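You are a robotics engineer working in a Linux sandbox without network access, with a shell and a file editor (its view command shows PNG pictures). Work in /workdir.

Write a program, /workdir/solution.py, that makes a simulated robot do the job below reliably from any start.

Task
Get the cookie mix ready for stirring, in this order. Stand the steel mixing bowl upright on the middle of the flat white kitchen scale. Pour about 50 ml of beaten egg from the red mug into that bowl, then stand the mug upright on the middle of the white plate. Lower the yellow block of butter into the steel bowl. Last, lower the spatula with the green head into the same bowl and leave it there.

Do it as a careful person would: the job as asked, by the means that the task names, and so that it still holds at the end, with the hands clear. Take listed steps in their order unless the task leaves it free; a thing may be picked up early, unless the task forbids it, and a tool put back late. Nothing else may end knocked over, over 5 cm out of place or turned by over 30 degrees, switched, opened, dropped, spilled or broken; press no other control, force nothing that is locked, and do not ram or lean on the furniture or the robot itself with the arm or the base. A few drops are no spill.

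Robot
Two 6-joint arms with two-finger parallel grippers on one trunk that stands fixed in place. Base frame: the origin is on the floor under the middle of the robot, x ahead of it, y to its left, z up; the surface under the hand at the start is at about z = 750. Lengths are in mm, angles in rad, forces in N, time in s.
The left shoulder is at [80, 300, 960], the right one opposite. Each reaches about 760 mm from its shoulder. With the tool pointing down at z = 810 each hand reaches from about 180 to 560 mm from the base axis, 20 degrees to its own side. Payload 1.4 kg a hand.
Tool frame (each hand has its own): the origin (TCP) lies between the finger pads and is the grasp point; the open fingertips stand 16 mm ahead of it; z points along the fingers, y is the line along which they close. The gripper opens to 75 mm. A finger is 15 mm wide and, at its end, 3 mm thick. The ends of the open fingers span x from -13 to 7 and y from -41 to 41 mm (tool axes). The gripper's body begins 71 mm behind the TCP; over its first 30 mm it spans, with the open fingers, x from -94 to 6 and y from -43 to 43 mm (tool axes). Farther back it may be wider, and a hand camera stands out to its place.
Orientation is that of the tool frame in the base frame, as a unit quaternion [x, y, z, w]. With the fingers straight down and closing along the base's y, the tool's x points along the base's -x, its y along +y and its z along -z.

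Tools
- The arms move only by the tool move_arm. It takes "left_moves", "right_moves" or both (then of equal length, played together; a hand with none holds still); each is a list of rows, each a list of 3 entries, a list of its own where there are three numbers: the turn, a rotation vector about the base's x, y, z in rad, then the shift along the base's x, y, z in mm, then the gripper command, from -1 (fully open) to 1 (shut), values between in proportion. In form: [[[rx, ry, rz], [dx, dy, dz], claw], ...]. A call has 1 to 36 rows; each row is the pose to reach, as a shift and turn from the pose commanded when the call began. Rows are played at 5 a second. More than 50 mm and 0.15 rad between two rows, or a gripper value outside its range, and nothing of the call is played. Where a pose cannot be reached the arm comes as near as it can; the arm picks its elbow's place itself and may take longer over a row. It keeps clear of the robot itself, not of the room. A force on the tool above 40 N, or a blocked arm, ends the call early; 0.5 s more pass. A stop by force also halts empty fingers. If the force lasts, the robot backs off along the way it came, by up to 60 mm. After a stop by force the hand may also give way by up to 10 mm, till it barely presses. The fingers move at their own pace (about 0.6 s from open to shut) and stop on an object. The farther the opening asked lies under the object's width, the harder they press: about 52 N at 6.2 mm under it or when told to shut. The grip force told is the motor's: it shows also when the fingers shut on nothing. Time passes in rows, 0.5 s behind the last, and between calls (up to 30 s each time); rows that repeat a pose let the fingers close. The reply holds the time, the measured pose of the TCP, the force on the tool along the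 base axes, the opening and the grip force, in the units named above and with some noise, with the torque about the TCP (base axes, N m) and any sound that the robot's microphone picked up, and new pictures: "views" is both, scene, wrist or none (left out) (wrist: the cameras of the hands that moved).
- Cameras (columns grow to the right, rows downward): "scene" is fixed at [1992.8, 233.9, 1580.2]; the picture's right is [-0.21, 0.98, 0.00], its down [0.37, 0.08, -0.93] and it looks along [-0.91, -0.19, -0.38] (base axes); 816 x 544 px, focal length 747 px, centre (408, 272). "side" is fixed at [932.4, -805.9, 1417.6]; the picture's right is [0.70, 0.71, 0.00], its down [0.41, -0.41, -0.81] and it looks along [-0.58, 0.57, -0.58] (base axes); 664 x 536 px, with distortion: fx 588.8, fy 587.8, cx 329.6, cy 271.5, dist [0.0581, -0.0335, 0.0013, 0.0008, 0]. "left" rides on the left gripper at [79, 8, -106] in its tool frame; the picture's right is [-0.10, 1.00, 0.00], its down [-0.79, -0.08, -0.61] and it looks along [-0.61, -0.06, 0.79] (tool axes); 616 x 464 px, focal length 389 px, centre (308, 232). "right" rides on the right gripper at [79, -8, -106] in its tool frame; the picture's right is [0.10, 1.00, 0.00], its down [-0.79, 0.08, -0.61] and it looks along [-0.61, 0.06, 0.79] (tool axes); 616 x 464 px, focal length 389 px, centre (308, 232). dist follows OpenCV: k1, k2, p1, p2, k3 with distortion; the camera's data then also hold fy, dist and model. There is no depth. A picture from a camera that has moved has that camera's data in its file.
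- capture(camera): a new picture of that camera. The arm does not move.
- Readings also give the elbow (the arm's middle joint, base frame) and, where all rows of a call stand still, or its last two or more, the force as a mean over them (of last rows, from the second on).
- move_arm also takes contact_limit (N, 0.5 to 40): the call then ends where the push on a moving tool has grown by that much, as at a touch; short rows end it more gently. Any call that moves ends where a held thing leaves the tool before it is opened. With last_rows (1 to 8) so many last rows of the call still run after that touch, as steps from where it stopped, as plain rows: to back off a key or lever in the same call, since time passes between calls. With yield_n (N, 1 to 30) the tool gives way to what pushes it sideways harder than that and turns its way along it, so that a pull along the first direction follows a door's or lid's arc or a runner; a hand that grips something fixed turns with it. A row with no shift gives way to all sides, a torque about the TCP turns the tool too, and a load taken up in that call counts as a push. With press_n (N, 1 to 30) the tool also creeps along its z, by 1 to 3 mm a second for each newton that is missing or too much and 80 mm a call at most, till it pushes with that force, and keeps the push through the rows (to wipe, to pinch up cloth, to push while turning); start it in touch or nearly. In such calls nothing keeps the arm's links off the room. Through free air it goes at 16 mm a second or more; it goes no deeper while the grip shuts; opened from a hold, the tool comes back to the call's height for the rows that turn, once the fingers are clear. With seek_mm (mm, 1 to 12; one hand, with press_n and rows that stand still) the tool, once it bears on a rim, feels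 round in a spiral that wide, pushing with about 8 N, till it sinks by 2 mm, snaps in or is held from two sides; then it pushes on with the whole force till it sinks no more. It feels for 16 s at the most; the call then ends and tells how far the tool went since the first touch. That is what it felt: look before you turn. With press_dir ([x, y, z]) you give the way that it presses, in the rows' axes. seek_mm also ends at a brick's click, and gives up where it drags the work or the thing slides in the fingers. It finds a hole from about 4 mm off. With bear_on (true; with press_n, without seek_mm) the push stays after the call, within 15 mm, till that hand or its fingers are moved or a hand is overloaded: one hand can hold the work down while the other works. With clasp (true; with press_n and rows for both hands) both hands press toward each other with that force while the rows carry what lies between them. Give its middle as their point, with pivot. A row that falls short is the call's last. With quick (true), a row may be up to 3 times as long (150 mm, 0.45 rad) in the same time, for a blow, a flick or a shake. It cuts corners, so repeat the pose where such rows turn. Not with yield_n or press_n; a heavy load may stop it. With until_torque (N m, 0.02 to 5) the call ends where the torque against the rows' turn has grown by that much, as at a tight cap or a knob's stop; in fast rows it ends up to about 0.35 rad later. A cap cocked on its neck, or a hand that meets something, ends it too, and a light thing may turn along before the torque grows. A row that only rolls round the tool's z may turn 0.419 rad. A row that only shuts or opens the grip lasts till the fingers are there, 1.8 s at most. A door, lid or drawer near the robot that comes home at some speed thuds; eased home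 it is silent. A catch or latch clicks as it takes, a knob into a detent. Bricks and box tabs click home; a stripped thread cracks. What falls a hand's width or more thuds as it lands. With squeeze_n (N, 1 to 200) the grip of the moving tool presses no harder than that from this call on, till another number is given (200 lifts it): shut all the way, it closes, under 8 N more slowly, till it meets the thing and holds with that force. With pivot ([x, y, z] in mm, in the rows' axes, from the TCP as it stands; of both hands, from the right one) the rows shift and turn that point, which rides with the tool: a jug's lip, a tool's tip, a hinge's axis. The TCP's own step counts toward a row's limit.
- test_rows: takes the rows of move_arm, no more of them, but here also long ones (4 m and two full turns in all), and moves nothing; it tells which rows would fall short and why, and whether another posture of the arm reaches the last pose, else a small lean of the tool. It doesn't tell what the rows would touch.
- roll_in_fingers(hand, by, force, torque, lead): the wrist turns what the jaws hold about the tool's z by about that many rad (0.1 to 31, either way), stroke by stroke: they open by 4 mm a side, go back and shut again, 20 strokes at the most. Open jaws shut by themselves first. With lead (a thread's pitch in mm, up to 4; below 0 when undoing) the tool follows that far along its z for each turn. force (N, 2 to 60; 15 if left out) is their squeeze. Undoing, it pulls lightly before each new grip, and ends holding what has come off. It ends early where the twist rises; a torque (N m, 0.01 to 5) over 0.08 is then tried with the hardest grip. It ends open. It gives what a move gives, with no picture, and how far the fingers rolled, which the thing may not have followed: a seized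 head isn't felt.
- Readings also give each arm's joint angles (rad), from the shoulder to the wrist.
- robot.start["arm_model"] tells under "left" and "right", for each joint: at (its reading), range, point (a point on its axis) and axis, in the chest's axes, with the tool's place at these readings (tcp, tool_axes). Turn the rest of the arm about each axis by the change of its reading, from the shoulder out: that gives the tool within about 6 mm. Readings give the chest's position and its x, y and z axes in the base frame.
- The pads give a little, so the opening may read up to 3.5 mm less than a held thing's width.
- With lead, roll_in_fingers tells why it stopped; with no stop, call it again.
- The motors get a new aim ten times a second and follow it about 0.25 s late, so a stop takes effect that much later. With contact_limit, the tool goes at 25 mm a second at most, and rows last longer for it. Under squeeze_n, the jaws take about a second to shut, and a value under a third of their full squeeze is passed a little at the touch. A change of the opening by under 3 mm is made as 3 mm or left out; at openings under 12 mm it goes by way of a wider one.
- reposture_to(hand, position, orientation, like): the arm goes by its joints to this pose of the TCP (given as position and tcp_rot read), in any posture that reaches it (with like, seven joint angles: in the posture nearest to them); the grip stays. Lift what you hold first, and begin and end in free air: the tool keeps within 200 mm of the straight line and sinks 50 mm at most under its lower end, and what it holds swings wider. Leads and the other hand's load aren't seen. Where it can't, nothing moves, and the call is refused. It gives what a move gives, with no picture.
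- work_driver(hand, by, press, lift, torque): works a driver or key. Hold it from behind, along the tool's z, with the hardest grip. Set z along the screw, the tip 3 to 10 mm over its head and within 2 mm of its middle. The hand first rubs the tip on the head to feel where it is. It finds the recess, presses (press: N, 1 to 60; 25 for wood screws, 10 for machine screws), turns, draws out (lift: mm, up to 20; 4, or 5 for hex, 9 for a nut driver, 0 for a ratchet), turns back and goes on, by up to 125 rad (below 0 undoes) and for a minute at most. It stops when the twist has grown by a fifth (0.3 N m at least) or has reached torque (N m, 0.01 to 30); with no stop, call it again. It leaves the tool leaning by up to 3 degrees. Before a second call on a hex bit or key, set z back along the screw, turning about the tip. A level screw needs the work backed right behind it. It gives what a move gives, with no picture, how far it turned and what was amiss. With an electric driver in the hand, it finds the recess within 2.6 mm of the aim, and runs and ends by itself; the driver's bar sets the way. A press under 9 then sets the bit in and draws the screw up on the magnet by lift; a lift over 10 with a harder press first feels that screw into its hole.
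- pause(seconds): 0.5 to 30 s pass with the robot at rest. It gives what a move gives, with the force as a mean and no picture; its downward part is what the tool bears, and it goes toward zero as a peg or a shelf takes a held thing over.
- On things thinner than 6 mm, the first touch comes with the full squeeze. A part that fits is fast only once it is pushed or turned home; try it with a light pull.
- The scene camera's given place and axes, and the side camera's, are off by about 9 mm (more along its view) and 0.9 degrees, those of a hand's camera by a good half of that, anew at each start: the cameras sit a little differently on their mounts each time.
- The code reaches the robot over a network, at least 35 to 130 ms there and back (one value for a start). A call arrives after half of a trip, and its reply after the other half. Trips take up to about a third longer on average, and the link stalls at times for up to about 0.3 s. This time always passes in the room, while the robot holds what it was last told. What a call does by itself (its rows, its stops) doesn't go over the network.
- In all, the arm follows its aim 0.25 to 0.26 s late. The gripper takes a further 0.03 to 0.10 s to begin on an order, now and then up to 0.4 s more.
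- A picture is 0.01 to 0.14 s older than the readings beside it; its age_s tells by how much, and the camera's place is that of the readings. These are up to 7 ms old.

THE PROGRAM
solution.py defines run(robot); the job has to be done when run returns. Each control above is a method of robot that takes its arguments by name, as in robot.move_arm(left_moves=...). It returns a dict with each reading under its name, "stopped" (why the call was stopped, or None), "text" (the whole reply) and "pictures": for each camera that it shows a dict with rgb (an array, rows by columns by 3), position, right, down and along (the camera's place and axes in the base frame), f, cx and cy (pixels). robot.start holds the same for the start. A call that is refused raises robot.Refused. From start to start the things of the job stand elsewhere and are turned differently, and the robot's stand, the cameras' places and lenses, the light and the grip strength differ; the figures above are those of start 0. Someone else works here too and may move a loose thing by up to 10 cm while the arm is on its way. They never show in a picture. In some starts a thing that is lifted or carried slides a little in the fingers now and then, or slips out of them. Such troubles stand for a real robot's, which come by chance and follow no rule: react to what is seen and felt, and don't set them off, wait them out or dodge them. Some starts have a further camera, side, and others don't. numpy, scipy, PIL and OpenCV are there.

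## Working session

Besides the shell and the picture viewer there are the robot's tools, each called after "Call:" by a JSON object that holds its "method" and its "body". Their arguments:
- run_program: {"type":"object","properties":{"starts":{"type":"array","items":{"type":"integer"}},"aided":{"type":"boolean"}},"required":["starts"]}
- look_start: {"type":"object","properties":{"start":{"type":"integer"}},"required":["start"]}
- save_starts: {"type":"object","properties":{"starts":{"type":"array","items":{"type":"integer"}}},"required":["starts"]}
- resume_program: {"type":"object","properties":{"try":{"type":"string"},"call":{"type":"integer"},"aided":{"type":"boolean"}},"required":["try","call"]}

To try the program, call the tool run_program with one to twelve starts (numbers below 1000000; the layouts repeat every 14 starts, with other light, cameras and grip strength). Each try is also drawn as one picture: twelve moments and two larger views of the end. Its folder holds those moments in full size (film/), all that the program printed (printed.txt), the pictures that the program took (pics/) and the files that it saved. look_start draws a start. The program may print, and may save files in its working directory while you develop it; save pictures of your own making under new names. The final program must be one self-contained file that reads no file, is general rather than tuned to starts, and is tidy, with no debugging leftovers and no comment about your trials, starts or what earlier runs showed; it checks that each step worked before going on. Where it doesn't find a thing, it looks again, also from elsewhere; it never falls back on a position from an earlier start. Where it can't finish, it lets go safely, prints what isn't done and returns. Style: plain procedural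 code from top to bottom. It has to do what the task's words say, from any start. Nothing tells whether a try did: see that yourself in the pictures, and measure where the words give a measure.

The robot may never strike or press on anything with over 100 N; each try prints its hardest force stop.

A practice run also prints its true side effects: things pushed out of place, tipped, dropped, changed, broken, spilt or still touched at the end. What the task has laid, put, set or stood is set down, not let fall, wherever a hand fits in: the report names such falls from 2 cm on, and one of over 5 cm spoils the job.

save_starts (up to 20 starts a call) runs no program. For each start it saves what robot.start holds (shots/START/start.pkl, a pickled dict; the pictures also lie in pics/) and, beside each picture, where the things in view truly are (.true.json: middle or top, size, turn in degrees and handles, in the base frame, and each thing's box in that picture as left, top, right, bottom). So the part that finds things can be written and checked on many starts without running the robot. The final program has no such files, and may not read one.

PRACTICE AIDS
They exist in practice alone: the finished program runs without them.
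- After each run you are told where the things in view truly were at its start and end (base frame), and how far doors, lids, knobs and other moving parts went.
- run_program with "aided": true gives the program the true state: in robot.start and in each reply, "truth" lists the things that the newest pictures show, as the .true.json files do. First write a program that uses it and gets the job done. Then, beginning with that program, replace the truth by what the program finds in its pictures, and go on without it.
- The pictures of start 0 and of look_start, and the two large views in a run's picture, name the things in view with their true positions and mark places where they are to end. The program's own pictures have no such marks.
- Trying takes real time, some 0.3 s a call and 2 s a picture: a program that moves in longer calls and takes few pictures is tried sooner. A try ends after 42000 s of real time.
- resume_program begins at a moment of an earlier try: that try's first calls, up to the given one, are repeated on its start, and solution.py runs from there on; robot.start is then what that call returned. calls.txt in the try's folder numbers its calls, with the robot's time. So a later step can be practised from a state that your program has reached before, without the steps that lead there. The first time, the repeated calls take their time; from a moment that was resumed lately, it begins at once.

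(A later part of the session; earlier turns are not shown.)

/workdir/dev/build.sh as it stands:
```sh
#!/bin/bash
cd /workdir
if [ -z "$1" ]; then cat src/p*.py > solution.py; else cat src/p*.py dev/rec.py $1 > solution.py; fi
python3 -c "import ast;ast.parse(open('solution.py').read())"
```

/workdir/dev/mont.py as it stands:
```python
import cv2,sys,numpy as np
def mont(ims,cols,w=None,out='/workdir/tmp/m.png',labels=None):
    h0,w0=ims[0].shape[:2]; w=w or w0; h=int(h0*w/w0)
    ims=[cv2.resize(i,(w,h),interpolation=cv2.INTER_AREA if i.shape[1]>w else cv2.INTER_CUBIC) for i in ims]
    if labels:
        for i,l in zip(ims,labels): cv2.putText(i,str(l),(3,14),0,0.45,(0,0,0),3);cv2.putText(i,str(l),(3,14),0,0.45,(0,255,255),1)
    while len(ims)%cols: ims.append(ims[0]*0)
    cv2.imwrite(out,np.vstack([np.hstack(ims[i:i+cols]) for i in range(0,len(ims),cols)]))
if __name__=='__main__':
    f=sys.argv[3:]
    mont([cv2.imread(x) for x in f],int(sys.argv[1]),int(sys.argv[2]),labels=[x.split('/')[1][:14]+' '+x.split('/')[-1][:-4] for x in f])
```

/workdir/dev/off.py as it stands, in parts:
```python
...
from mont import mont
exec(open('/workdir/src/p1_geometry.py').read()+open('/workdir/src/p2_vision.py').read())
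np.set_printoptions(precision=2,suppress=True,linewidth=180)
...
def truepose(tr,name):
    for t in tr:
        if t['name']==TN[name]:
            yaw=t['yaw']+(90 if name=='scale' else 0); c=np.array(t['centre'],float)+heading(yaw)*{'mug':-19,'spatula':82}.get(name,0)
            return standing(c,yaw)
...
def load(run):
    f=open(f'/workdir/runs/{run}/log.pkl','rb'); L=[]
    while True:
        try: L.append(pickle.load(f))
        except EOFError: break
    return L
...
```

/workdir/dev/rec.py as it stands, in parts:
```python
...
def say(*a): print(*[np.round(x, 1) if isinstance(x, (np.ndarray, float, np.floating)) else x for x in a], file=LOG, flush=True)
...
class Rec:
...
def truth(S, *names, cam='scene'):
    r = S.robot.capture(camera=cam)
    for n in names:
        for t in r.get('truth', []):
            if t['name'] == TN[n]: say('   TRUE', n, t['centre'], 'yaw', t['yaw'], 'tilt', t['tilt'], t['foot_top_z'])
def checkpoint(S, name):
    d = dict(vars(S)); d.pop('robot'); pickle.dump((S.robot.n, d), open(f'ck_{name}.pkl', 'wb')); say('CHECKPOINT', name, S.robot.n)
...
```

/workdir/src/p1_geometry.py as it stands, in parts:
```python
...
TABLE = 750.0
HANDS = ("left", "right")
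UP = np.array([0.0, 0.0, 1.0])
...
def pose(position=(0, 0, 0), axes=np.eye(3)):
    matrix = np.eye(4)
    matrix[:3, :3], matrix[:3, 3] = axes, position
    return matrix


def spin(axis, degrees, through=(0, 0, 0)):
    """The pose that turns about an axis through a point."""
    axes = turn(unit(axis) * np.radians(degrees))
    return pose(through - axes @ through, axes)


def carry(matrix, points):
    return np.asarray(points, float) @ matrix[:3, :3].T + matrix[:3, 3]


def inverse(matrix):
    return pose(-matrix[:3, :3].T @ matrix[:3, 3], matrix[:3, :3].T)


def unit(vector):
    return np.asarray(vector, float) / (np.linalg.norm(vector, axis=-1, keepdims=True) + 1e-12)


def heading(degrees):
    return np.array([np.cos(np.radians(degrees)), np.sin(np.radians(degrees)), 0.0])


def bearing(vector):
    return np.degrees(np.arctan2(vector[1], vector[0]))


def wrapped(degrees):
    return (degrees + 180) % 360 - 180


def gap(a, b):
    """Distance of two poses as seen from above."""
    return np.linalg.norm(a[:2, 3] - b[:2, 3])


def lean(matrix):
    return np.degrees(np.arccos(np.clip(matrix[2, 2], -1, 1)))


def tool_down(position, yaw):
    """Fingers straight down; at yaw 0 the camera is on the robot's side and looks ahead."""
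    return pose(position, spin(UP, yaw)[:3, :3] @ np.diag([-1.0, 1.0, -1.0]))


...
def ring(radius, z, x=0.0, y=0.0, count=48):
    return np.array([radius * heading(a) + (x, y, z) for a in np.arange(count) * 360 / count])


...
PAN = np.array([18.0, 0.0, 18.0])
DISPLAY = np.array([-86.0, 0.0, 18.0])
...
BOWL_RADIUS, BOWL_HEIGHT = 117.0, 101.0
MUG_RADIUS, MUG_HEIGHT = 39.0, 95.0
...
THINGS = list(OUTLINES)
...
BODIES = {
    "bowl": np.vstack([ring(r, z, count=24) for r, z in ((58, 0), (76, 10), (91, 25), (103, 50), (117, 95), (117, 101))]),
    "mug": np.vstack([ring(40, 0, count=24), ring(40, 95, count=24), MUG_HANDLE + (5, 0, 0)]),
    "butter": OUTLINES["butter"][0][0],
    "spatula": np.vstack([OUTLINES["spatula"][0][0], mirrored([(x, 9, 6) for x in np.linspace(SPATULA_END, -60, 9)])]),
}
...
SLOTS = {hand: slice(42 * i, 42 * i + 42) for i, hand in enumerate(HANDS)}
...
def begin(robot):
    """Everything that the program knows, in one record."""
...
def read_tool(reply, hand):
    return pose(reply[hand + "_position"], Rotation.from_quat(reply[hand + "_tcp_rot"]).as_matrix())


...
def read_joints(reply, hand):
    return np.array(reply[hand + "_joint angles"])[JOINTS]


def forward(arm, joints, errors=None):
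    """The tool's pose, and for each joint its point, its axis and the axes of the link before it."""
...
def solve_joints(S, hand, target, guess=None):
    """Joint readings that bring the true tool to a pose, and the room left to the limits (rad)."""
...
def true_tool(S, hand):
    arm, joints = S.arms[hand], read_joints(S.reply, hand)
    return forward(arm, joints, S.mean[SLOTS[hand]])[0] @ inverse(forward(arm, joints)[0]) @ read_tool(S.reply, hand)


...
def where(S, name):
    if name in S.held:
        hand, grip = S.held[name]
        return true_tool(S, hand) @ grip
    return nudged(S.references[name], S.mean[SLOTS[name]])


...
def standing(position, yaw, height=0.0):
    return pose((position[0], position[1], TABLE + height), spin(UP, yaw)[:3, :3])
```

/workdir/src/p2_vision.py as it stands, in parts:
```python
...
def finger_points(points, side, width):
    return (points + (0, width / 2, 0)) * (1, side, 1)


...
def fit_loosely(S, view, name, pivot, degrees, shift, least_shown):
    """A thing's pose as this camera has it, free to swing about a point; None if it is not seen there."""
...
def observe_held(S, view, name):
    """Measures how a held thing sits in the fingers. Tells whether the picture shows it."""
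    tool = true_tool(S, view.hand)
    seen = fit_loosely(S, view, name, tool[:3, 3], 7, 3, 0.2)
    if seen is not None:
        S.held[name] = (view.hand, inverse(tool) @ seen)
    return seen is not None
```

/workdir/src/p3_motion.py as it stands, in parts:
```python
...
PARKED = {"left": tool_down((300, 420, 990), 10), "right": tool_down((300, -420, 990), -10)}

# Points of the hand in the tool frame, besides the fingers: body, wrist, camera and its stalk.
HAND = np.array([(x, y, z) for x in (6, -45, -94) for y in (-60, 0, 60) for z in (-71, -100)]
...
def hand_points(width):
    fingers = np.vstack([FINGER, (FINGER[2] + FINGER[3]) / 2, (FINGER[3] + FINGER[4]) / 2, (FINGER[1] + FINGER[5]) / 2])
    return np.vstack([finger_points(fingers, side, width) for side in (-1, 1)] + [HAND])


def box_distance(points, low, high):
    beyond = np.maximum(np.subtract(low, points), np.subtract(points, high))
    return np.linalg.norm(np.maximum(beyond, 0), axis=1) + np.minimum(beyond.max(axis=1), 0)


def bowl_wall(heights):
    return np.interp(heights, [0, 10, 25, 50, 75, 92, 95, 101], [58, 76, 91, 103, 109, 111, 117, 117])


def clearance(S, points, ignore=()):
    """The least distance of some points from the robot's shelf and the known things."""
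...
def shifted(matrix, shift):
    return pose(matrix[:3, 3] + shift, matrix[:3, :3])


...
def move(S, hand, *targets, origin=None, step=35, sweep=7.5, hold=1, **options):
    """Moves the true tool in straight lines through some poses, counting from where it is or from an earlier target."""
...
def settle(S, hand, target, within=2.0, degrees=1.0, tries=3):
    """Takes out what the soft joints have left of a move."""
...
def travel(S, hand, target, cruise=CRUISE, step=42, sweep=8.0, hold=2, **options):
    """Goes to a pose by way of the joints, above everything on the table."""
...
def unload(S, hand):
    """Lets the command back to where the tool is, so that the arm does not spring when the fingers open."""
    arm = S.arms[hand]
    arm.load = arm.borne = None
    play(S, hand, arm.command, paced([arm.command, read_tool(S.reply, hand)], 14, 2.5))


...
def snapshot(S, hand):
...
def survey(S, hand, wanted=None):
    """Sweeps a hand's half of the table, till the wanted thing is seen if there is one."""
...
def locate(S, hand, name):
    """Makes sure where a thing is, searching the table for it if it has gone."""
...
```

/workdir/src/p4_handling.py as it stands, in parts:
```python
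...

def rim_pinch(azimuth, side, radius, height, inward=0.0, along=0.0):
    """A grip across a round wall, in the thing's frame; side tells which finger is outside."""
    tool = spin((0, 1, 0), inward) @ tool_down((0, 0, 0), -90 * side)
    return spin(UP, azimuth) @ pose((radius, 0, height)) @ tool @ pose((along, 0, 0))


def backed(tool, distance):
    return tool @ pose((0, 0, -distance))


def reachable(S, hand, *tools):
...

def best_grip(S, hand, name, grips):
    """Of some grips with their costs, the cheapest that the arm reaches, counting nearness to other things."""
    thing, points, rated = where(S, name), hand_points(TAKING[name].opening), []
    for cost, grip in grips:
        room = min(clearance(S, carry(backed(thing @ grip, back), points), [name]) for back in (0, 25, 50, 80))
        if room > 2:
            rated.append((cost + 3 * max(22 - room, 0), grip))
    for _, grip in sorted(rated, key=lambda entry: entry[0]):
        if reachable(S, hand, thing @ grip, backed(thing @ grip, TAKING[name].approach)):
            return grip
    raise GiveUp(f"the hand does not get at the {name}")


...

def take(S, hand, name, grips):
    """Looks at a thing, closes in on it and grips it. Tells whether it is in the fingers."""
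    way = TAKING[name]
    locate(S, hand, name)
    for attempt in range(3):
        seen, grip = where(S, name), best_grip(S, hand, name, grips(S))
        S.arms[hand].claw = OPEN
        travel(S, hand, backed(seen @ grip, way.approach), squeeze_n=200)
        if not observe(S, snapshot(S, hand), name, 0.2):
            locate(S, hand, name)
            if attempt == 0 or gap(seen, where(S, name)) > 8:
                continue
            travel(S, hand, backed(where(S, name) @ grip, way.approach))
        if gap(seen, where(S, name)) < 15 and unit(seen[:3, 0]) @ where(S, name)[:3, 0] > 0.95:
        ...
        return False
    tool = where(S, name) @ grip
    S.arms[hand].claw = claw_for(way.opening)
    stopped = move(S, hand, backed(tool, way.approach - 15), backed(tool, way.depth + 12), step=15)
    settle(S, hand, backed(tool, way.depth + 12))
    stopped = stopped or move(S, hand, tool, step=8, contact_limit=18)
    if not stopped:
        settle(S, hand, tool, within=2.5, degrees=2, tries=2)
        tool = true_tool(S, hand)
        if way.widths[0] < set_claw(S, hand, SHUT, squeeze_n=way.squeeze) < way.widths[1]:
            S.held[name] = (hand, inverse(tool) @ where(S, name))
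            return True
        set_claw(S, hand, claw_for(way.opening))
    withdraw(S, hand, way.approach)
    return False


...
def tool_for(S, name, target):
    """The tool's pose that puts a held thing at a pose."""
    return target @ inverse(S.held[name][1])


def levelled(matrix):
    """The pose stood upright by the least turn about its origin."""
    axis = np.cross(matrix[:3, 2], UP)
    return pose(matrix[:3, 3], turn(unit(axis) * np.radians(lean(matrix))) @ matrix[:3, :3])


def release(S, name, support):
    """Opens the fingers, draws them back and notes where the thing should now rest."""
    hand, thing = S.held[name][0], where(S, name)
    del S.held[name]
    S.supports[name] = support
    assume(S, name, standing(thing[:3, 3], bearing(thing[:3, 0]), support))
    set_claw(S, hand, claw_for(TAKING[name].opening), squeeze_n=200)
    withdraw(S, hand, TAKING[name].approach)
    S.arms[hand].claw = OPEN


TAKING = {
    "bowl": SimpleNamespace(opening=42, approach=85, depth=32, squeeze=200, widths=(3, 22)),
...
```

```bash
cd /workdir; python3 - <<'E'
s=open('src/p1_geometry.py').read()
s=s.replace('''    arm, joints = S.arms[hand], read_joints(S.reply, hand)
    return forward(arm, joints, S.mean[SLOTS[hand]])[0] @ inverse(forward(arm, joints)[0]) @ read_tool(S.reply, hand)''','''    return forward(S.arms[hand], read_joints(S.reply, hand), S.mean[SLOTS[hand]])[0]''')
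open('src/p1_geometry.py','w').write(s)
s=open('src/p4_handling.py').read()
a=s.index('TAKING = {')
s=s[:a]
s=s.replace('''def rim_pinch(''','''# For each thing: the hand, the fingers' opening, how far before the grip the last look is taken, how
# far the fingers reach past its top, the squeeze, the widths that it may read, its weight and its middle.
TAKING = {
    "bowl": SimpleNamespace(hand="left", opening=42, approach=85, depth=32, squeeze=200, widths=(3, 22), weight=9.0, middle=(0, 0, 35)),
    "mug": SimpleNamespace(hand="right", opening=32, approach=85, depth=30, squeeze=200, widths=(1.5, 18), weight=3.5, middle=(3, 0, 40)),
    "butter": SimpleNamespace(hand="left", opening=75, approach=100, depth=30, squeeze=5, widths=(48, 60), weight=2.0, middle=(0, 0, 18)),
    "spatula": SimpleNamespace(hand="left", opening=45, approach=100, depth=14, squeeze=200, widths=(8, 24), weight=0.6, middle=(-55, 0, 6)),
}


def rim_pinch(''')
s=s.replace('''def best_grip(S, hand, name, grips):''','''def best_grip(S, name, grips):''').replace('''    thing, points, rated = where(S, name), hand_points(TAKING[name].opening), []
''','''    way, thing, rated = TAKING[name], where(S, name), []
    points = hand_points(way.opening)
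''').replace("reachable(S, hand, thing @ grip, backed(thing @ grip, TAKING[name].approach))","reachable(S, way.hand, thing @ grip, backed(thing @ grip, way.approach))")
s=s.replace("def take(S, hand, name, grips):","def take(S, name, grips):").replace('''    way = TAKING[name]
    locate''','''    way, hand = TAKING[name], TAKING[name].hand
    locate''').replace("best_grip(S, hand, name, grips(S))","best_grip(S, name, grips(S))")
s=s.replace('''        tool = true_tool(S, hand)
        if way''','''        tool, S.arms[hand].command = true_tool(S, hand), read_tool(S.reply, hand)
        if way''')
s=s.replace('''def release(''','''def lift(S, name, height):
    """Raises a thing that was just gripped, first drawing it out from under the bowl's rim."""
    way, (hand, grip), start = TAKING[name], S.held[name], where(S, name)
    S.arms[hand].load = (way.weight, carry(grip, way.middle))
    tool, away = true_tool(S, hand), np.zeros(3)
    if name != "bowl":
        bowl = where(S, "bowl")[:3, 3]
        points = np.vstack([carry(start, BODIES[name]), carry(tool, hand_points(S.reply[hand + "_width"]))])
        offsets = (points[points[:, 2] < bowl[2] + BOWL_HEIGHT + 10] - bowl) * (1, 1, 0)
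        nearest = offsets[np.linalg.norm(offsets, axis=1).argmin()]
        away = unit(nearest) * max(BOWL_RADIUS + 18 - np.linalg.norm(nearest), 0)
    return move(S, hand, shifted(tool, UP * 10 + away * 0.4), shifted(tool, UP * 25 + away), shifted(tool, UP * height + away),
                step=14, sweep=2.5)


def release(''')
s=s.replace('''    hand, thing = S.held[name][0], where(S, name)
    del S.held[name]''','''    hand = S.held[name][0]
    unload(S, hand)
    thing = where(S, name)
    del S.held[name]''')
open('src/p4_handling.py','w').write(s)
E
cat > src/p5_task.py <<'E'
# ---------------------------------------------------------------- the bowl

def toward_arm(S, hand, point):
    return bearing(S.arms[hand].points[0] - point)


def bowl_grips(S):
    bowl = where(S, "bowl")
    home = toward_arm(S, "left", bowl[:3, 3]) - bearing(bowl[:3, 0])
    return [(abs(swing) / 3 + 20 * (side < 0), rim_pinch(home + swing, side, 109, 85, 19))
            for swing, side in product(range(-60, 61, 15), (1, -1))]


def hover(S, name, target):
    """Brings a held thing to a pose, looking how it sits in the fingers. Returns the last view."""
    hand = S.held[name][0]
    for _ in range(3):
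        view = snapshot(S, hand)
        observe_held(S, view, name)
        thing = where(S, name)
        if np.linalg.norm(thing[:3, 3] - target[:3, 3]) < 5 and lean(thing) < 2.5:
            break
        move(S, hand, tool_for(S, name, levelled(pose(target[:3, 3], thing[:3, :3]))), step=10, sweep=2.5, hold=2)
    return view


# ---------------------------------------------------------------- the mug

def mug_grips(S):
    return [(abs(abs(azimuth) - 90) / 3 + 25 * (side > 0), rim_pinch(azimuth, side, 37, 82, along=5))
            for azimuth, side in product([*range(-135, -44, 15), *range(45, 136, 15)], (1, -1))]


def pouring(S, tilt):
    """The tool's pose that holds the mug's lip over the bowl, with the mug tilted toward the arm and clear of the rim."""
    grip, bowl = S.held["mug"][1], where(S, "bowl")[:3, 3]
    toward, lip = toward_arm(S, "right", bowl), bearing(-inverse(grip)[:3, 3])
    axes = (spin(heading(toward + 90), tilt) @ spin(UP, toward - lip))[:3, :3]
    spout = bowl + 10 * heading(toward) + UP * (BOWL_HEIGHT + 18 + MUG_HEIGHT * max(np.cos(np.radians(tilt)), 0))
    return tool_for(S, "mug", pose(spout - axes @ (MUG_RADIUS * heading(lip) + UP * MUG_HEIGHT), axes))


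def display_viewpoints(S):
    """Poses of the left hand that show the display past the bowl and out of the pouring hand's way, the sharpest first."""
    arm, scale, bowl = S.arms["left"], where(S, "scale"), where(S, "bowl")
    middle, rises = carry(scale, DISPLAY), np.linspace(10, 105, 9)[:, None, None]
    corners = carry(scale, DISPLAY + [(10, y, 0) for y in (-27, 0, 27)])
    pouring_hand = np.vstack([carry(pouring(S, tilt), hand_points(5)) for tilt in range(30, 101, 14)])
    found = []
    for yaw, pitch, roll, across, up, distance in product(range(-75, 46, 15), (-20, -5, 10, 25), (-20, 0, 20), (-0.4, 0, 0.4),
                                                         (0.42, 0.27), (210, 240, 270, 310)):
        axes = (tool_down((0, 0, 0), yaw) @ spin((0, 1, 0), -pitch) @ spin((1, 0, 0), roll))[:3, :3]
        local = unit((across, -up, 1))
        ray = axes @ arm.mount[:3, :3] @ local
        lines = carry(inverse(bowl), corners + (middle - ray * distance - corners) * rises / (-ray[2] * distance))
        if ray[2] < -0.4 and (np.linalg.norm(lines[..., :2], axis=2) > bowl_wall(lines[..., 2]) + 4 + 0.12 * rises[..., 0]).all():
            found.append((distance * local[2] ** 1.5 / (-ray[2]) ** 0.5, pose(middle - ray * distance - axes @ arm.mount[:3, 3], axes)))
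    used = []
    for _, tool in sorted(found, key=lambda entry: entry[0]):
        points, camera = carry(tool, hand_points(75)), carry(tool, arm.mount[:3, 3])
        if (points[:, 2].min() > TABLE + 60 and all(np.linalg.norm(camera - other) > 60 for other in used) and clearance(S, points) > 22
                and np.linalg.norm(points[:, None] - pouring_hand, axis=2).min() > 70 and reachable(S, "left", tool)):
            used.append(camera)
            yield tool


# ---------------------------------------------------------------- the butter and the spatula

def straddle(x, z, flip, tilt):
    """A grip from above across a thing's width, in its frame; the tilt is about the line of closing."""
    return pose((x, 0, z)) @ spin((0, 1, 0), tilt) @ tool_down((0, 0, 0), flip)


def butter_grips(S):
    return [(abs(tilt) / 2 + abs(x), straddle(x, 22, flip, tilt))
            for x, flip, tilt in product((0, -8, 8), (0, 180), range(-40, 41, 10))]


def spatula_grips(S):
    return [(abs(tilt) / 2 + abs(x + 80) / 4, straddle(x, 17, flip, tilt))
            for x, flip, tilt in product((-80, -100, -120), (0, 180), range(-30, 31, 10))]


E
cat > tmp/t19.py <<'E'
import json
exec(open('/workdir/dev/off.py').read())
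for f in ('p3_motion','p4_handling','p5_task'): exec(open(f'/workdir/src/{f}.py').read())
def layout(s):
    T={}
    for q in [s]+[k for k in range(100,120) if k%14==s]:
        for f in glob.glob(f'/workdir/shots/{q}/pics/*.true.json'):
            for t in json.load(open(f))['things']: T.setdefault(t['name'],t)
    S=begin(SimpleNamespace(start=pickle.load(open(f'/workdir/shots/{s}/start.pkl','rb'))))
    for n in THINGS: S.references[n]=truepose(list(T.values()),n)
    return S
def info(S,name,grips):
    t=time.time()
    try: g=best_grip(S,name,grips(S))
    except GiveUp as e: print('  ',name,e); return None
    tool=where(S,name)@g; w=TAKING[name]
    room=min(clearance(S,carry(backed(tool,b),hand_points(w.opening)),[name]) for b in (0,25,50,80))
    print('  ',name,g[:3,3].round(),'room',round(room),np.degrees(solve_joints(S,w.hand,tool)[0]).round(),'tilt',round(180-lean(tool)),round(time.time()-t,1)); return g
if __name__=='__main__':
  for s in range(14):
    S=layout(s); print(s); info(S,'bowl',bowl_grips)
    S.references['bowl']=standing(carry(where(S,'scale'),PAN),0,18)
    g=info(S,'mug',mug_grips); info(S,'butter',butter_grips); info(S,'spatula',spatula_grips)
    S.held['mug']=('right',inverse(g))
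    print('   pour',[round(solve_joints(S,'right',pouring(S,t))[1],2) for t in (25,30,45,60,75,90,100)],np.degrees(solve_joints(S,'right',pouring(S,75))[0]).round())
    t=time.time()
    for tool in islice(display_viewpoints(S),2):
        c=carry(tool,S.arms['left'].mount[:3,3])-carry(where(S,'scale'),DISPLAY); print('   disp',c.round(),round(np.linalg.norm(c)),tool[:3,3].round(),np.degrees(solve_joints(S,'left',tool)[0]).round(),round(time.time()-t,1))
E
python3 tmp/t19.py
```

```text
0
   bowl [ -31. -105.   85.] room 101 [ 10.  26. 111.  25.  88.  84.] tilt 19 0.0
   mug [14. 34. 82.] room 24 [ 20.  39.  86.  55.  90. -25.] tilt 0 0.0
   butter [ 0.  0. 22.] room 40 [ 13.  32. 124.  41.  79.  33.] tilt 20 0.1
   spatula [-80.   0.  17.] room 85 [-12.  31. 118.  31.  90.  -4.] tilt 0 0.0
   pour [np.float64(0.44), np.float64(0.44), np.float64(0.43), np.float64(0.42), np.float64(0.39), np.float64(0.05), np.float64(-0.62)] [ 50.  10. 139. -44.  98. -96.]
   disp [-76. 161. 203.] 270 [276. 144. 853.] [ 12.  13. 129.  38.  62.  46.] 0.4
   disp [-141.  154.  230.] 310 [237. 152. 894.] [ 20. -12. 139.  40.  73.  52.] 0.5
1
   bowl [ -19. -107.   85.] room 92 [  4.  33. 100.  29.  88.  84.] tilt 19 0.0
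   mug [ 5. 37. 82.] room 70 [ 16.  26. 108.  46.  90.  -4.] tilt 0 0.0
   butter the hand does not get at the butter
   spatula [-80.   0.  17.] room 153 [-18.  44.  95.  42.  90. -10.] tilt 0 0.0
   pour [np.float64(-0.06), np.float64(0.43), np.float64(0.42), np.float64(0.41), np.float64(0.38), np.float64(0.22), np.float64(-0.2)] [ 49.  23. 122. -39.  96. -96.]
   disp [-76. 160. 203.] 270 [325. 194. 852.] [  2.  22. 117.  47.  63.  34.] 0.4
   disp [-153.   97.  200.] 270 [272. 167. 864.] [ 14.  -7. 143.  29.  76.  62.] 0.4
2
   bowl [ -31. -105.   85.] room 101 [ 10.  26. 111.  25.  88.  84.] tilt 19 0.0
   mug [ -5. -37.  82.] room 41 [ 14.  24. 111.  45.  90. -15.] tilt 0 0.0
   butter [ 0.  0. 22.] room 12 [ 37.  16. 139.  15.  88. -13.] tilt 10 0.1
   spatula [-80.   0.  17.] room 65 [-26.  28. 123.  29.  90.  13.] tilt 0 0.0
   pour [np.float64(0.44), np.float64(0.44), np.float64(0.43), np.float64(0.42), np.float64(0.39), np.float64(0.05), np.float64(-0.62)] [ 50.  10. 139. -44.  98. -96.]
   disp [-76. 161. 203.] 270 [276. 143. 853.] [ 13.  13. 129.  38.  62.  46.] 0.3
   disp [-140.  154.  230.] 310 [238. 151. 894.] [ 20. -12. 139.  40.  74.  52.] 0.5
3
   bowl [ -21. -107.   85.] room 72 [  4.  24. 114.  24.  88.  83.] tilt 19 0.0
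   mug [ 5. 37. 82.] room 51 [ 20.  15. 123.  42.  90.  49.] tilt 0 0.0
   butter [ 0.  0. 22.] room 18 [ 11.  20. 134.  17.  91.   4.] tilt 10 0.1
   spatula [-80.   0.  17.] room 68 [-17.  29. 122.  29.  90. -68.] tilt 0 0.0
   pour [np.float64(0.42), np.float64(0.44), np.float64(0.43), np.float64(0.41), np.float64(0.39), np.float64(0.13), np.float64(-0.39)] [ 53.  17. 131. -42.  97. -96.]
   disp [-76. 161. 203.] 270 [275. 193. 853.] [  2.  13. 130.  43.  63.  34.] 0.3
   disp [-140.  154.  230.] 310 [237. 201. 894.] [  6. -14. 141.  45.  71.  38.] 0.5
4
   bowl [ -11. -108.   85.] room 71 [ -2.  22. 116.  23.  88.  83.] tilt 19 0.0
   mug [ -5. -37.  82.] room 43 [ 36.  23. 112.  45.  90. -13.] tilt 0 0.0
   butter [ 0.  0. 22.] room 22 [-6. 48. 99. 60. 77. 23.] tilt 30 0.1
   spatula [-80.   0.  17.] room 48 [-15.  38. 105.  37.  90. -15.] tilt 0 0.0
   pour [np.float64(-0.06), np.float64(0.43), np.float64(0.42), np.float64(0.41), np.float64(0.38), np.float64(0.23), np.float64(-0.19)] [ 56.  23. 121. -39.  96. -96.]
   disp [-77. 160. 203.] 270 [274. 244. 853.] [ -9.  15. 127.  49.  64.  22.] 0.4
   disp [-141.  154.  230.] 310 [236. 252. 894.] [ -9. -12. 139.  50.  70.  23.] 0.5
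5
   bowl [ -11. -108.   85.] room 83 [ -2.  22. 116.  23.  88.  83.] tilt 19 0.0
   mug [ 5. 37. 82.] room 26 [34. 37. 89. 53. 90.  4.] tilt 0 0.0
   butter [ 0.  0. 22.] room 24 [-17.  19. 141.  21.  80.  89.] tilt 10 0.1
   spatula [-80.   0.  17.] room 44 [-22.  35. 111.  34.  90. -29.] tilt 0 0.0
   pour [np.float64(-0.06), np.float64(0.43), np.float64(0.42), np.float64(0.41), np.float64(0.38), np.float64(0.23), np.float64(-0.19)] [ 56.  23. 121. -39.  96. -96.]
   disp [-76. 160. 203.] 270 [275. 243. 853.] [ -8.  15. 127.  49.  64.  23.] 0.4
   disp [-141.  154.  230.] 310 [236. 250. 894.] [ -8. -12. 139.  50.  70.  23.] 0.5
6
   bowl [ -31. -105.   85.] room 37 [ 10.  26. 111.  25.  88.  84.] tilt 19 0.0
   mug [ 5. 37. 82.] room 35 [ 16.  35.  93.  52.  90. -14.] tilt 0 0.0
   butter [ 0.  0. 22.] room 33 [  4.  36. 115.  30.  70.  86.] tilt 20 0.1
   spatula [-80.   0.  17.] room 33 [ -0.  36. 109.  35.  90.  -0.] tilt 0 0.0
   pour [np.float64(0.44), np.float64(0.44), np.float64(0.43), np.float64(0.42), np.float64(0.39), np.float64(0.05), np.float64(-0.62)] [ 50.  10. 139. -44.  98. -96.]
   disp [-76. 160. 203.] 270 [275. 144. 853.] [ 12.  13. 130.  38.  62.  46.] 0.3
   disp [-140.  154.  230.] 310 [236. 151. 894.] [ 20. -13. 140.  41.  73.  52.] 0.5
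7
   bowl [ -10. -109.   85.] room 74 [ -1.  31. 102.  28.  88.  84.] tilt 19 0.0
   mug [ -5. -37.  82.] room 36 [27. 43. 79. 58. 90.  2.] tilt 0 0.0
   butter [ 0.  0. 22.] room 31 [-13.  44.  97.  46.  82.  51.] tilt 10 0.1
   spatula [-80.   0.  17.] room 91 [-32.  61.  62.  57.  90.  25.] tilt 0 0.0
   pour [np.float64(-0.23), np.float64(-0.15), np.float64(0.42), np.float64(0.4), np.float64(0.38), np.float64(0.31), np.float64(-0.03)] [ 52.  29. 112. -36.  96. -96.]
   disp [-76. 160. 203.] 270 [326. 243. 853.] [ -7.  24. 114.  52.  64.  24.] 0.4
   disp [-153.   98.  200.] 270 [273. 217. 864.] [  0.  -8. 143.  33.  73.  48.] 0.4
8
   bowl [ -21. -107.   85.] room 80 [  4.  24. 114.  24.  88.  83.] tilt 19 0.0
   mug [ 5. 37. 82.] room 76 [ 15.  22. 113.  45.  90.  48.] tilt 0 0.0
   butter [ 0.  0. 22.] room 24 [  4.  24. 133.  33.  86.  26.] tilt 10 0.1
   spatula [-80.   0.  17.] room 77 [ -13.   34.  113.   33.   90. -104.] tilt 0 0.0
   pour [np.float64(0.41), np.float64(0.44), np.float64(0.43), np.float64(0.41), np.float64(0.39), np.float64(0.13), np.float64(-0.39)] [ 53.  17. 131. -42.  97. -96.]
   disp [-76. 160. 204.] 270 [276. 193. 853.] [  2.  13. 129.  43.  63.  34.] 0.4
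   disp [-140.  154.  230.] 310 [238. 200. 895.] [  6. -14. 140.  45.  71.  38.] 0.5
9
   bowl [ -23. -107.   85.] room 42 [  4.  15. 127.  20.  87.  82.] tilt 19 0.0
   mug [ 5. 37. 82.] room 23 [ 32.  24. 111.  45.  90. -42.] tilt 0 0.0
   butter [ 8.  0. 22.] room 3 [ 17.  13. 144.   5. 100.  29.] tilt 20 0.1
   spatula [-80.   0.  17.] room 120 [-31.  37. 108.  36.  90.  21.] tilt 0 0.0
   pour [np.float64(0.44), np.float64(0.44), np.float64(0.43), np.float64(0.42), np.float64(0.39), np.float64(0.05), np.float64(-0.62)] [ 58.  11. 139. -44.  98. -96.]
   disp [-76. 160. 203.] 270 [227. 193. 853.] [  3.   4. 141.  41.  63.  35.] 0.3
10
   bowl [ -21. -107.   85.] room 52 [  4.  23. 114.  24.  88.  83.] tilt 19 0.0
   mug [ -5. -37.  82.] room 36 [23. 37. 90. 53. 90.  0.] tilt 0 0.0
   butter [ 0.  0. 22.] room 33 [ -6.  37. 115.  36.  71.  69.] tilt 20 0.1
   spatula [-80.   0.  17.] room 90 [-41.  23. 131.  26.  90.  97.] tilt 0 0.0
   pour [np.float64(0.41), np.float64(0.44), np.float64(0.43), np.float64(0.41), np.float64(0.39), np.float64(0.13), np.float64(-0.39)] [ 53.  17. 131. -42.  97. -96.]
   disp [-76. 160. 204.] 270 [276. 192. 854.] [  2.  13. 129.  43.  63.  35.] 0.3
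   disp [-140.  153.  230.] 310 [237. 200. 895.] [  6. -14. 140.  46.  71.  39.] 0.5
11
   bowl [ -34. -104.   85.] room 37 [ 10.  17. 123.  21.  87.  83.] tilt 19 0.0
   mug [ -5. -37.  82.] room 63 [ 15.   3. 138.  39.  90.  84.] tilt 0 0.0
   butter the hand does not get at the butter
   spatula [-80.   0.  17.] room 33 [ -9.  21. 135.  24.  90. -33.] tilt 0 0.1
   pour [np.float64(0.45), np.float64(0.45), np.float64(0.44), np.float64(0.43), np.float64(0.4), np.float64(-0.06), np.float64(-0.94)] [ 55.   4. 147. -46.  99. -95.]
   disp [-76. 161. 203.] 270 [225. 144. 853.] [ 15.   3. 141.  34.  62.  49.] 0.3
12
   bowl [ -21. -107.   85.] room 66 [  4.  24. 114.  24.  88.  83.] tilt 19 0.0
   mug [-5. 37. 82.] room 23 [ 50.  20. 117.  44.  90. -76.] tilt 0 0.0
   butter [ 0.  0. 22.] room 24 [ 20.  11. 146.  17.  82. -53.] tilt 10 0.1
   spatula [-80.   0.  17.] room 31 [ 10.  28. 123.  29.  90. -74.] tilt 0 0.0
   pour [np.float64(0.42), np.float64(0.44), np.float64(0.43), np.float64(0.41), np.float64(0.39), np.float64(0.13), np.float64(-0.4)] [ 53.  17. 131. -42.  97. -96.]
   disp [-76. 161. 203.] 270 [275. 194. 852.] [  2.  13. 130.  43.  63.  34.] 0.3
   disp [-140.  154.  229.] 310 [236. 202. 893.] [  6. -14. 141.  45.  71.  38.] 0.5
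13
   bowl [ -21. -107.   85.] room 75 [  4.  24. 114.  24.  88.  83.] tilt 19 0.0
   mug [ 5. 37. 82.] room 64 [18. 41. 82. 56. 90.  5.] tilt 0 0.0
   butter [ 0.  0. 22.] room 38 [ -7.  17. 150.   6.  71. 112.] tilt 20 0.1
   spatula [-80.   0.  17.] room 93 [-36.  25. 128.  27.  90. 109.] tilt 0 0.0
   pour [np.float64(0.42), np.float64(0.44), np.float64(0.43), np.float64(0.41), np.float64(0.39), np.float64(0.13), np.float64(-0.39)] [ 53.  17. 131. -42.  97. -96.]
   disp [-76. 161. 203.] 270 [276. 193. 853.] [  2.  13. 129.  43.  63.  34.] 0.3
   disp [-140.  154.  229.] 310 [237. 201. 894.] [  6. -14. 140.  45.  71.  38.] 0.5
```

```bash
cd /workdir; python3 - <<'E'
s=open('src/p3_motion.py').read()
a=s.index('# Points of the hand'); b=s.index('def box_distance')
s=s[:a]+'''# Points in the tool frame of a shut finger's edges, and of the gripper's body, the wrist, the camera and its stalk.
FINGER_EDGES = np.array([(x, 3 + 3 * part, 16 - 87 * part) for part in np.linspace(0, 0.8, 5) for x in (7, -13 - 81 * part)])
HAND = np.array([(x, y, z) for x in (6, -19, -44, -69, -94) for y in (-45, -22, 0, 22, 45) for z in (-71, -100)]
                + [point for z in (-130, -170) for point in ring(38, z, -44, count=8)]
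                + [(x, y, z) for x in (72, 104) for y in (-20, 20) for z in (-100, -132)] + [(30, 0, -112), (55, 0, -112)], float)


def claw_for(width):
    return 1 - 2 * width / 75


def hand_points(width):
    return np.vstack([finger_points(FINGER_EDGES, side, width) for side in (-1, 1)] + [HAND])


'''+s[b:]
open('src/p3_motion.py','w').write(s)
s=open('src/p5_task.py').read()
s=s.replace("    spout = bowl + 10 * heading(toward) +","    nearer = np.clip(gap(pose(bowl), pose(S.arms[\"right\"].points[0])) - 490, -35, 35)\n    spout = bowl + nearer * heading(toward) +")
s=s.replace('''    return [(abs(tilt) / 2 + abs(x), straddle(x, 22, flip, tilt))
            for x, flip, tilt in product((0, -8, 8), (0, 180), range(-40, 41, 10))]''','''    return [(abs(tilt) / 2 + abs(skew) * 1.5 + abs(roll) * 2, straddle(0, 22 + 0.6 * abs(roll), flip + skew, tilt) @ spin((1, 0, 0), roll))
            for flip, skew, tilt, roll in product((0, 180), (0, -12, 12), range(-40, 41, 10), (0, -10, 10))]''')
open('src/p5_task.py','w').write(s)
E
cat > tmp/t20.py <<'E'
__name__='x'; exec(open('/workdir/tmp/t19.py').read())
for s in range(14):
    S=layout(s); print(s,end='')
    S.references['bowl']=standing(carry(where(S,'scale'),PAN),0,18)
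    info(S,'butter',butter_grips); S.held['mug']=('right',inverse(rim_pinch(90,-1,37,82,along=5)))
    print('      pour',np.round([solve_joints(S,'right',pouring(S,t))[1] for t in (20,25,30,45,60,75,90,100)],2))
E
python3 tmp/t20.py
```

```text
0   butter [ 0.  0. 22.] room 40 [ 13.  32. 124.  41.  79.  33.] tilt 20 0.2
      pour [-0.03  0.36  0.43  0.43  0.41  0.39  0.16 -0.33]
1   butter [ 0.  0. 22.] room 18 [ 20.  19. 134.  17.  94.  36.] tilt 10 0.2
      pour [-0.04  0.34  0.43  0.43  0.41  0.39  0.17 -0.32]
2   butter [ 0.  0. 22.] room 12 [ 37.  16. 139.  15.  88. -13.] tilt 10 0.2
      pour [-0.03  0.36  0.43  0.43  0.41  0.39  0.16 -0.33]
3   butter [ 0.  0. 22.] room 26 [ 10.  27. 123.  30.  90.   3.] tilt 0 0.2
      pour [-0.06  0.34  0.43  0.43  0.41  0.39  0.17 -0.32]
4   butter [ 0.  0. 22.] room 27 [  1.  24. 128.  28.  90.  33.] tilt 0 0.2
      pour [-0.06  0.34  0.43  0.43  0.41  0.39  0.17 -0.32]
5   butter [ 0.  0. 22.] room 24 [-17.  19. 141.  21.  80.  89.] tilt 10 0.2
      pour [-0.06  0.34  0.43  0.43  0.41  0.39  0.17 -0.32]
6   butter [ 0.  0. 22.] room 33 [  4.  36. 115.  30.  70.  86.] tilt 20 0.2
      pour [-0.03  0.36  0.43  0.43  0.41  0.39  0.16 -0.33]
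7   butter [ 0.  0. 22.] room 28 [-13.  44.  97.  46.  82.  51.] tilt 10 0.2
      pour [-0.21 -0.08  0.37  0.42  0.41  0.38  0.25 -0.15]
8   butter [ 0.  0. 22.] room 24 [  4.  24. 133.  33.  86.  26.] tilt 10 0.2
      pour [-0.04  0.34  0.43  0.43  0.41  0.39  0.17 -0.32]
9   butter [ 0.  0. 22.] room 19 [ 12.  25. 127.  28.  90.  25.] tilt 0 0.2
      pour [-0.06  0.35  0.43  0.43  0.41  0.39  0.16 -0.33]
10   butter [ 0.  0. 22.] room 33 [ -6.  37. 115.  36.  71.  69.] tilt 20 0.2
      pour [-0.05  0.33  0.43  0.43  0.41  0.39  0.17 -0.32]
11   butter [ 0.  0. 28.] room 18 [ 17.  15. 141.   4.  76.   0.] tilt 24 0.4
      pour [ 0.32  0.44  0.44  0.43  0.42  0.39  0.07 -0.56]
12   butter [ 0.  0. 22.] room 26 [ 20.  11. 146.  17.  82. -53.] tilt 10 0.2
      pour [-0.06  0.34  0.43  0.43  0.41  0.39  0.17 -0.32]
13   butter [ 0.  0. 22.] room 38 [ -7.  17. 150.   6.  71. 112.] tilt 20 0.2
      pour [-0.06  0.34  0.43  0.43  0.41  0.39  0.17 -0.32]
```

```bash
cd /workdir; python3 - <<'E'
s=open('src/p5_task.py').read()
s=s.replace('''# ---------------------------------------------------------------- the mug
''','''def carry_bowl(S):
    """Carries the gripped bowl low over the scale's edge and sets it down on the pan."""
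    start = levelled(where(S, "bowl"))
    start[2, 3] = TABLE + PAN[2] + 16
    lift(S, "bowl", start[2, 3] - where(S, "bowl")[2, 3])
    hover(S, "bowl", start)
    pan = carry(where(S, "scale"), PAN)
    swing = wrapped(toward_arm(S, "left", pan) - toward_arm(S, "left", start[:3, 3]))
    goal = pose(pan + UP * 16, spin(UP, swing)[:3, :3] @ start[:3, :3])
    move(S, "left", tool_for(S, "bowl", goal), step=16, sweep=3, hold=2)
    view = hover(S, "bowl", goal)
    scale = fit_loosely(S, view, "scale", carry(true_tool(S, "left"), (0, 0, -200)), 1.2, 3, 0.12)
    say('   scale', None if scale is None else carry(scale, PAN) - pan)
    goal = levelled(pose(pan if scale is None else carry(scale, PAN), where(S, "bowl")[:3, :3]))
    settle(S, "left", tool_for(S, "bowl", shifted(goal, UP * 12)), within=3, degrees=1.5)
    truth(S, 'bowl', cam='left')
    move(S, "left", tool_for(S, "bowl", shifted(goal, -UP * 4)), step=6, sweep=2)
    truth(S, 'bowl', cam='left')
    release(S, "bowl", PAN[2])
    truth(S, 'bowl', cam='left')


# ---------------------------------------------------------------- the mug
''')
open('src/p5_task.py','w').write(s)
E
cat > tmp/body.py <<'E'

def rel(S, name):
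    g = inverse(S.held[name][1]); say('   grip', name, g[:3, 3], 'z', g[:3, 2] * 100, 'at', where(S, name)[:3, 3], 'lean', lean(where(S, name)))

def run(robot):
    S = begin(Rec(robot))
    for h in HANDS:
        move(S, h, shifted(true_tool(S, h), UP * 90))
    for h in HANDS[::-1]:
        survey(S, h)
        say(h, list(S.references))
        if h == 'right': travel(S, h, PARKED[h])
    checkpoint(S, 'survey')
    say(take(S, 'bowl', bowl_grips))
    carry_bowl(S)
    locate(S, 'left', 'bowl'); say(where(S, 'bowl')[:3, 3], carry(where(S, 'scale'), PAN))
    travel(S, 'left', PARKED['left'])
    checkpoint(S, 'placed')
    say(take(S, 'mug', mug_grips)); rel(S, 'mug'); truth(S, 'mug', cam='right')
    checkpoint(S, 'mug')
    lift(S, 'mug', 30); say(observe_held(S, snapshot(S, 'right'), 'mug')); rel(S, 'mug'); truth(S, 'mug', cam='right')
    travel(S, 'left', next(display_viewpoints(S))); snapshot(S, 'left')
    travel(S, 'right', pouring(S, 30), cruise=975, step=25, sweep=5)
    settle(S, 'right', pouring(S, 30), within=5, degrees=2)
    say(observe_held(S, snapshot(S, 'right'), 'mug')); rel(S, 'mug'); truth(S, 'mug', cam='right')
    checkpoint(S, 'over')
    S.robot.capture(camera='side')
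    for tilt in range(34, 91, 4):
        move(S, 'right', pouring(S, tilt), origin=pouring(S, tilt - 4), sweep=2)
        say('tilt', tilt, lean(where(S, 'mug')))
        S.robot.capture(camera='left')
        if tilt > 54:
            S.robot.pause(seconds=1.5); S.robot.capture(camera='left')
        if tilt in (62, 74): S.robot.capture(camera='right'); S.robot.capture(camera='side')
E
dev/build.sh tmp/body.py
```

```text
(no output)
```

Call:
{"method": "run_program", "body": {"starts": [3], "aided": true}}

```text
start 3: the program ran to its end; ended at 155 s after 129 calls; force stops 0; side effects: mug tipped; mug is still touched; picture: runs/008_start3/film.png
truly, at the start (base frame, mm): steel mixing bowl middle [570.0, 200.0, 801.0], turned -90.0 degrees; kitchen scale pan top [398.0, 50.0, 768.0], turned -90.0 degrees; mug middle [307.0, -137.0, 797.0], turned 151.0 degrees; side plate middle [348.0, -410.0, 761.0], turned 67.0 degrees; butter middle [326.0, 248.0, 768.0], turned -7.0 degrees; silicone spatula middle [337.0, 429.0, 756.0], turned -51.0 degrees; lid middle [570.0, 420.0, 853.0], turned -80.0 degrees; choc spread jar middle [570.0, 420.0, 805.0], turned -80.0 degrees; kitchen scale middle [380.0, 50.0, 759.0], turned -90.0 degrees; kitchen scale tare button middle [294.0, -5.0, 769.0], slid to -0.0 (shut 0.0, open 2.0); checked tea towel middle [679.0, -157.0, 752.0], its own corners [[620.0, -345.0, 751.0], [619.0, -344.0, 753.0], [874.0, -185.0, 753.0], [875.0, -186.0, 751.0]], 51% lying open; wooden spoon middle [680.0, -425.0, 758.0], turned 2.0 degrees; teaspoon middle [350.0, 700.0, 757.0], turned -90.0 degrees; salt drum lid middle [814.0, 305.0, 928.0], turned -65.0 degrees; salt drum middle [814.0, 305.0, 840.0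], turned -65.0 degrees
truly, at the end (base frame, mm): steel mixing bowl middle [403.0, 57.0, 819.0], turned -114.0 degrees; mug middle [454.0, 77.0, 950.0], turned -44.0 degrees; side plate middle [348.0, -410.0, 761.0], turned 67.0 degrees; butter middle [326.0, 248.0, 768.0], turned -7.0 degrees; silicone spatula middle [337.0, 429.0, 756.0], turned -51.0 degrees; kitchen scale middle [380.0, 50.0, 759.0], turned -90.0 degrees; kitchen scale tare button middle [294.0, -5.0, 769.0], slid to -0.0 (shut 0.0, open 2.0); lid middle [570.0, 420.0, 853.0], turned -80.0 degrees; choc spread jar middle [570.0, 420.0, 805.0], turned -80.0 degrees; checked tea towel middle [679.0, -157.0, 752.0], its own corners [[620.0, -345.0, 751.0], [619.0, -344.0, 753.0], [874.0, -185.0, 753.0], [875.0, -186.0, 751.0]], 51% lying open
truly, parts that move: kitchen scale tare button slides from 0 (shut) to 2 (open) mm: -0 at the start, -0 to -0 on the way, -0 at the end
```

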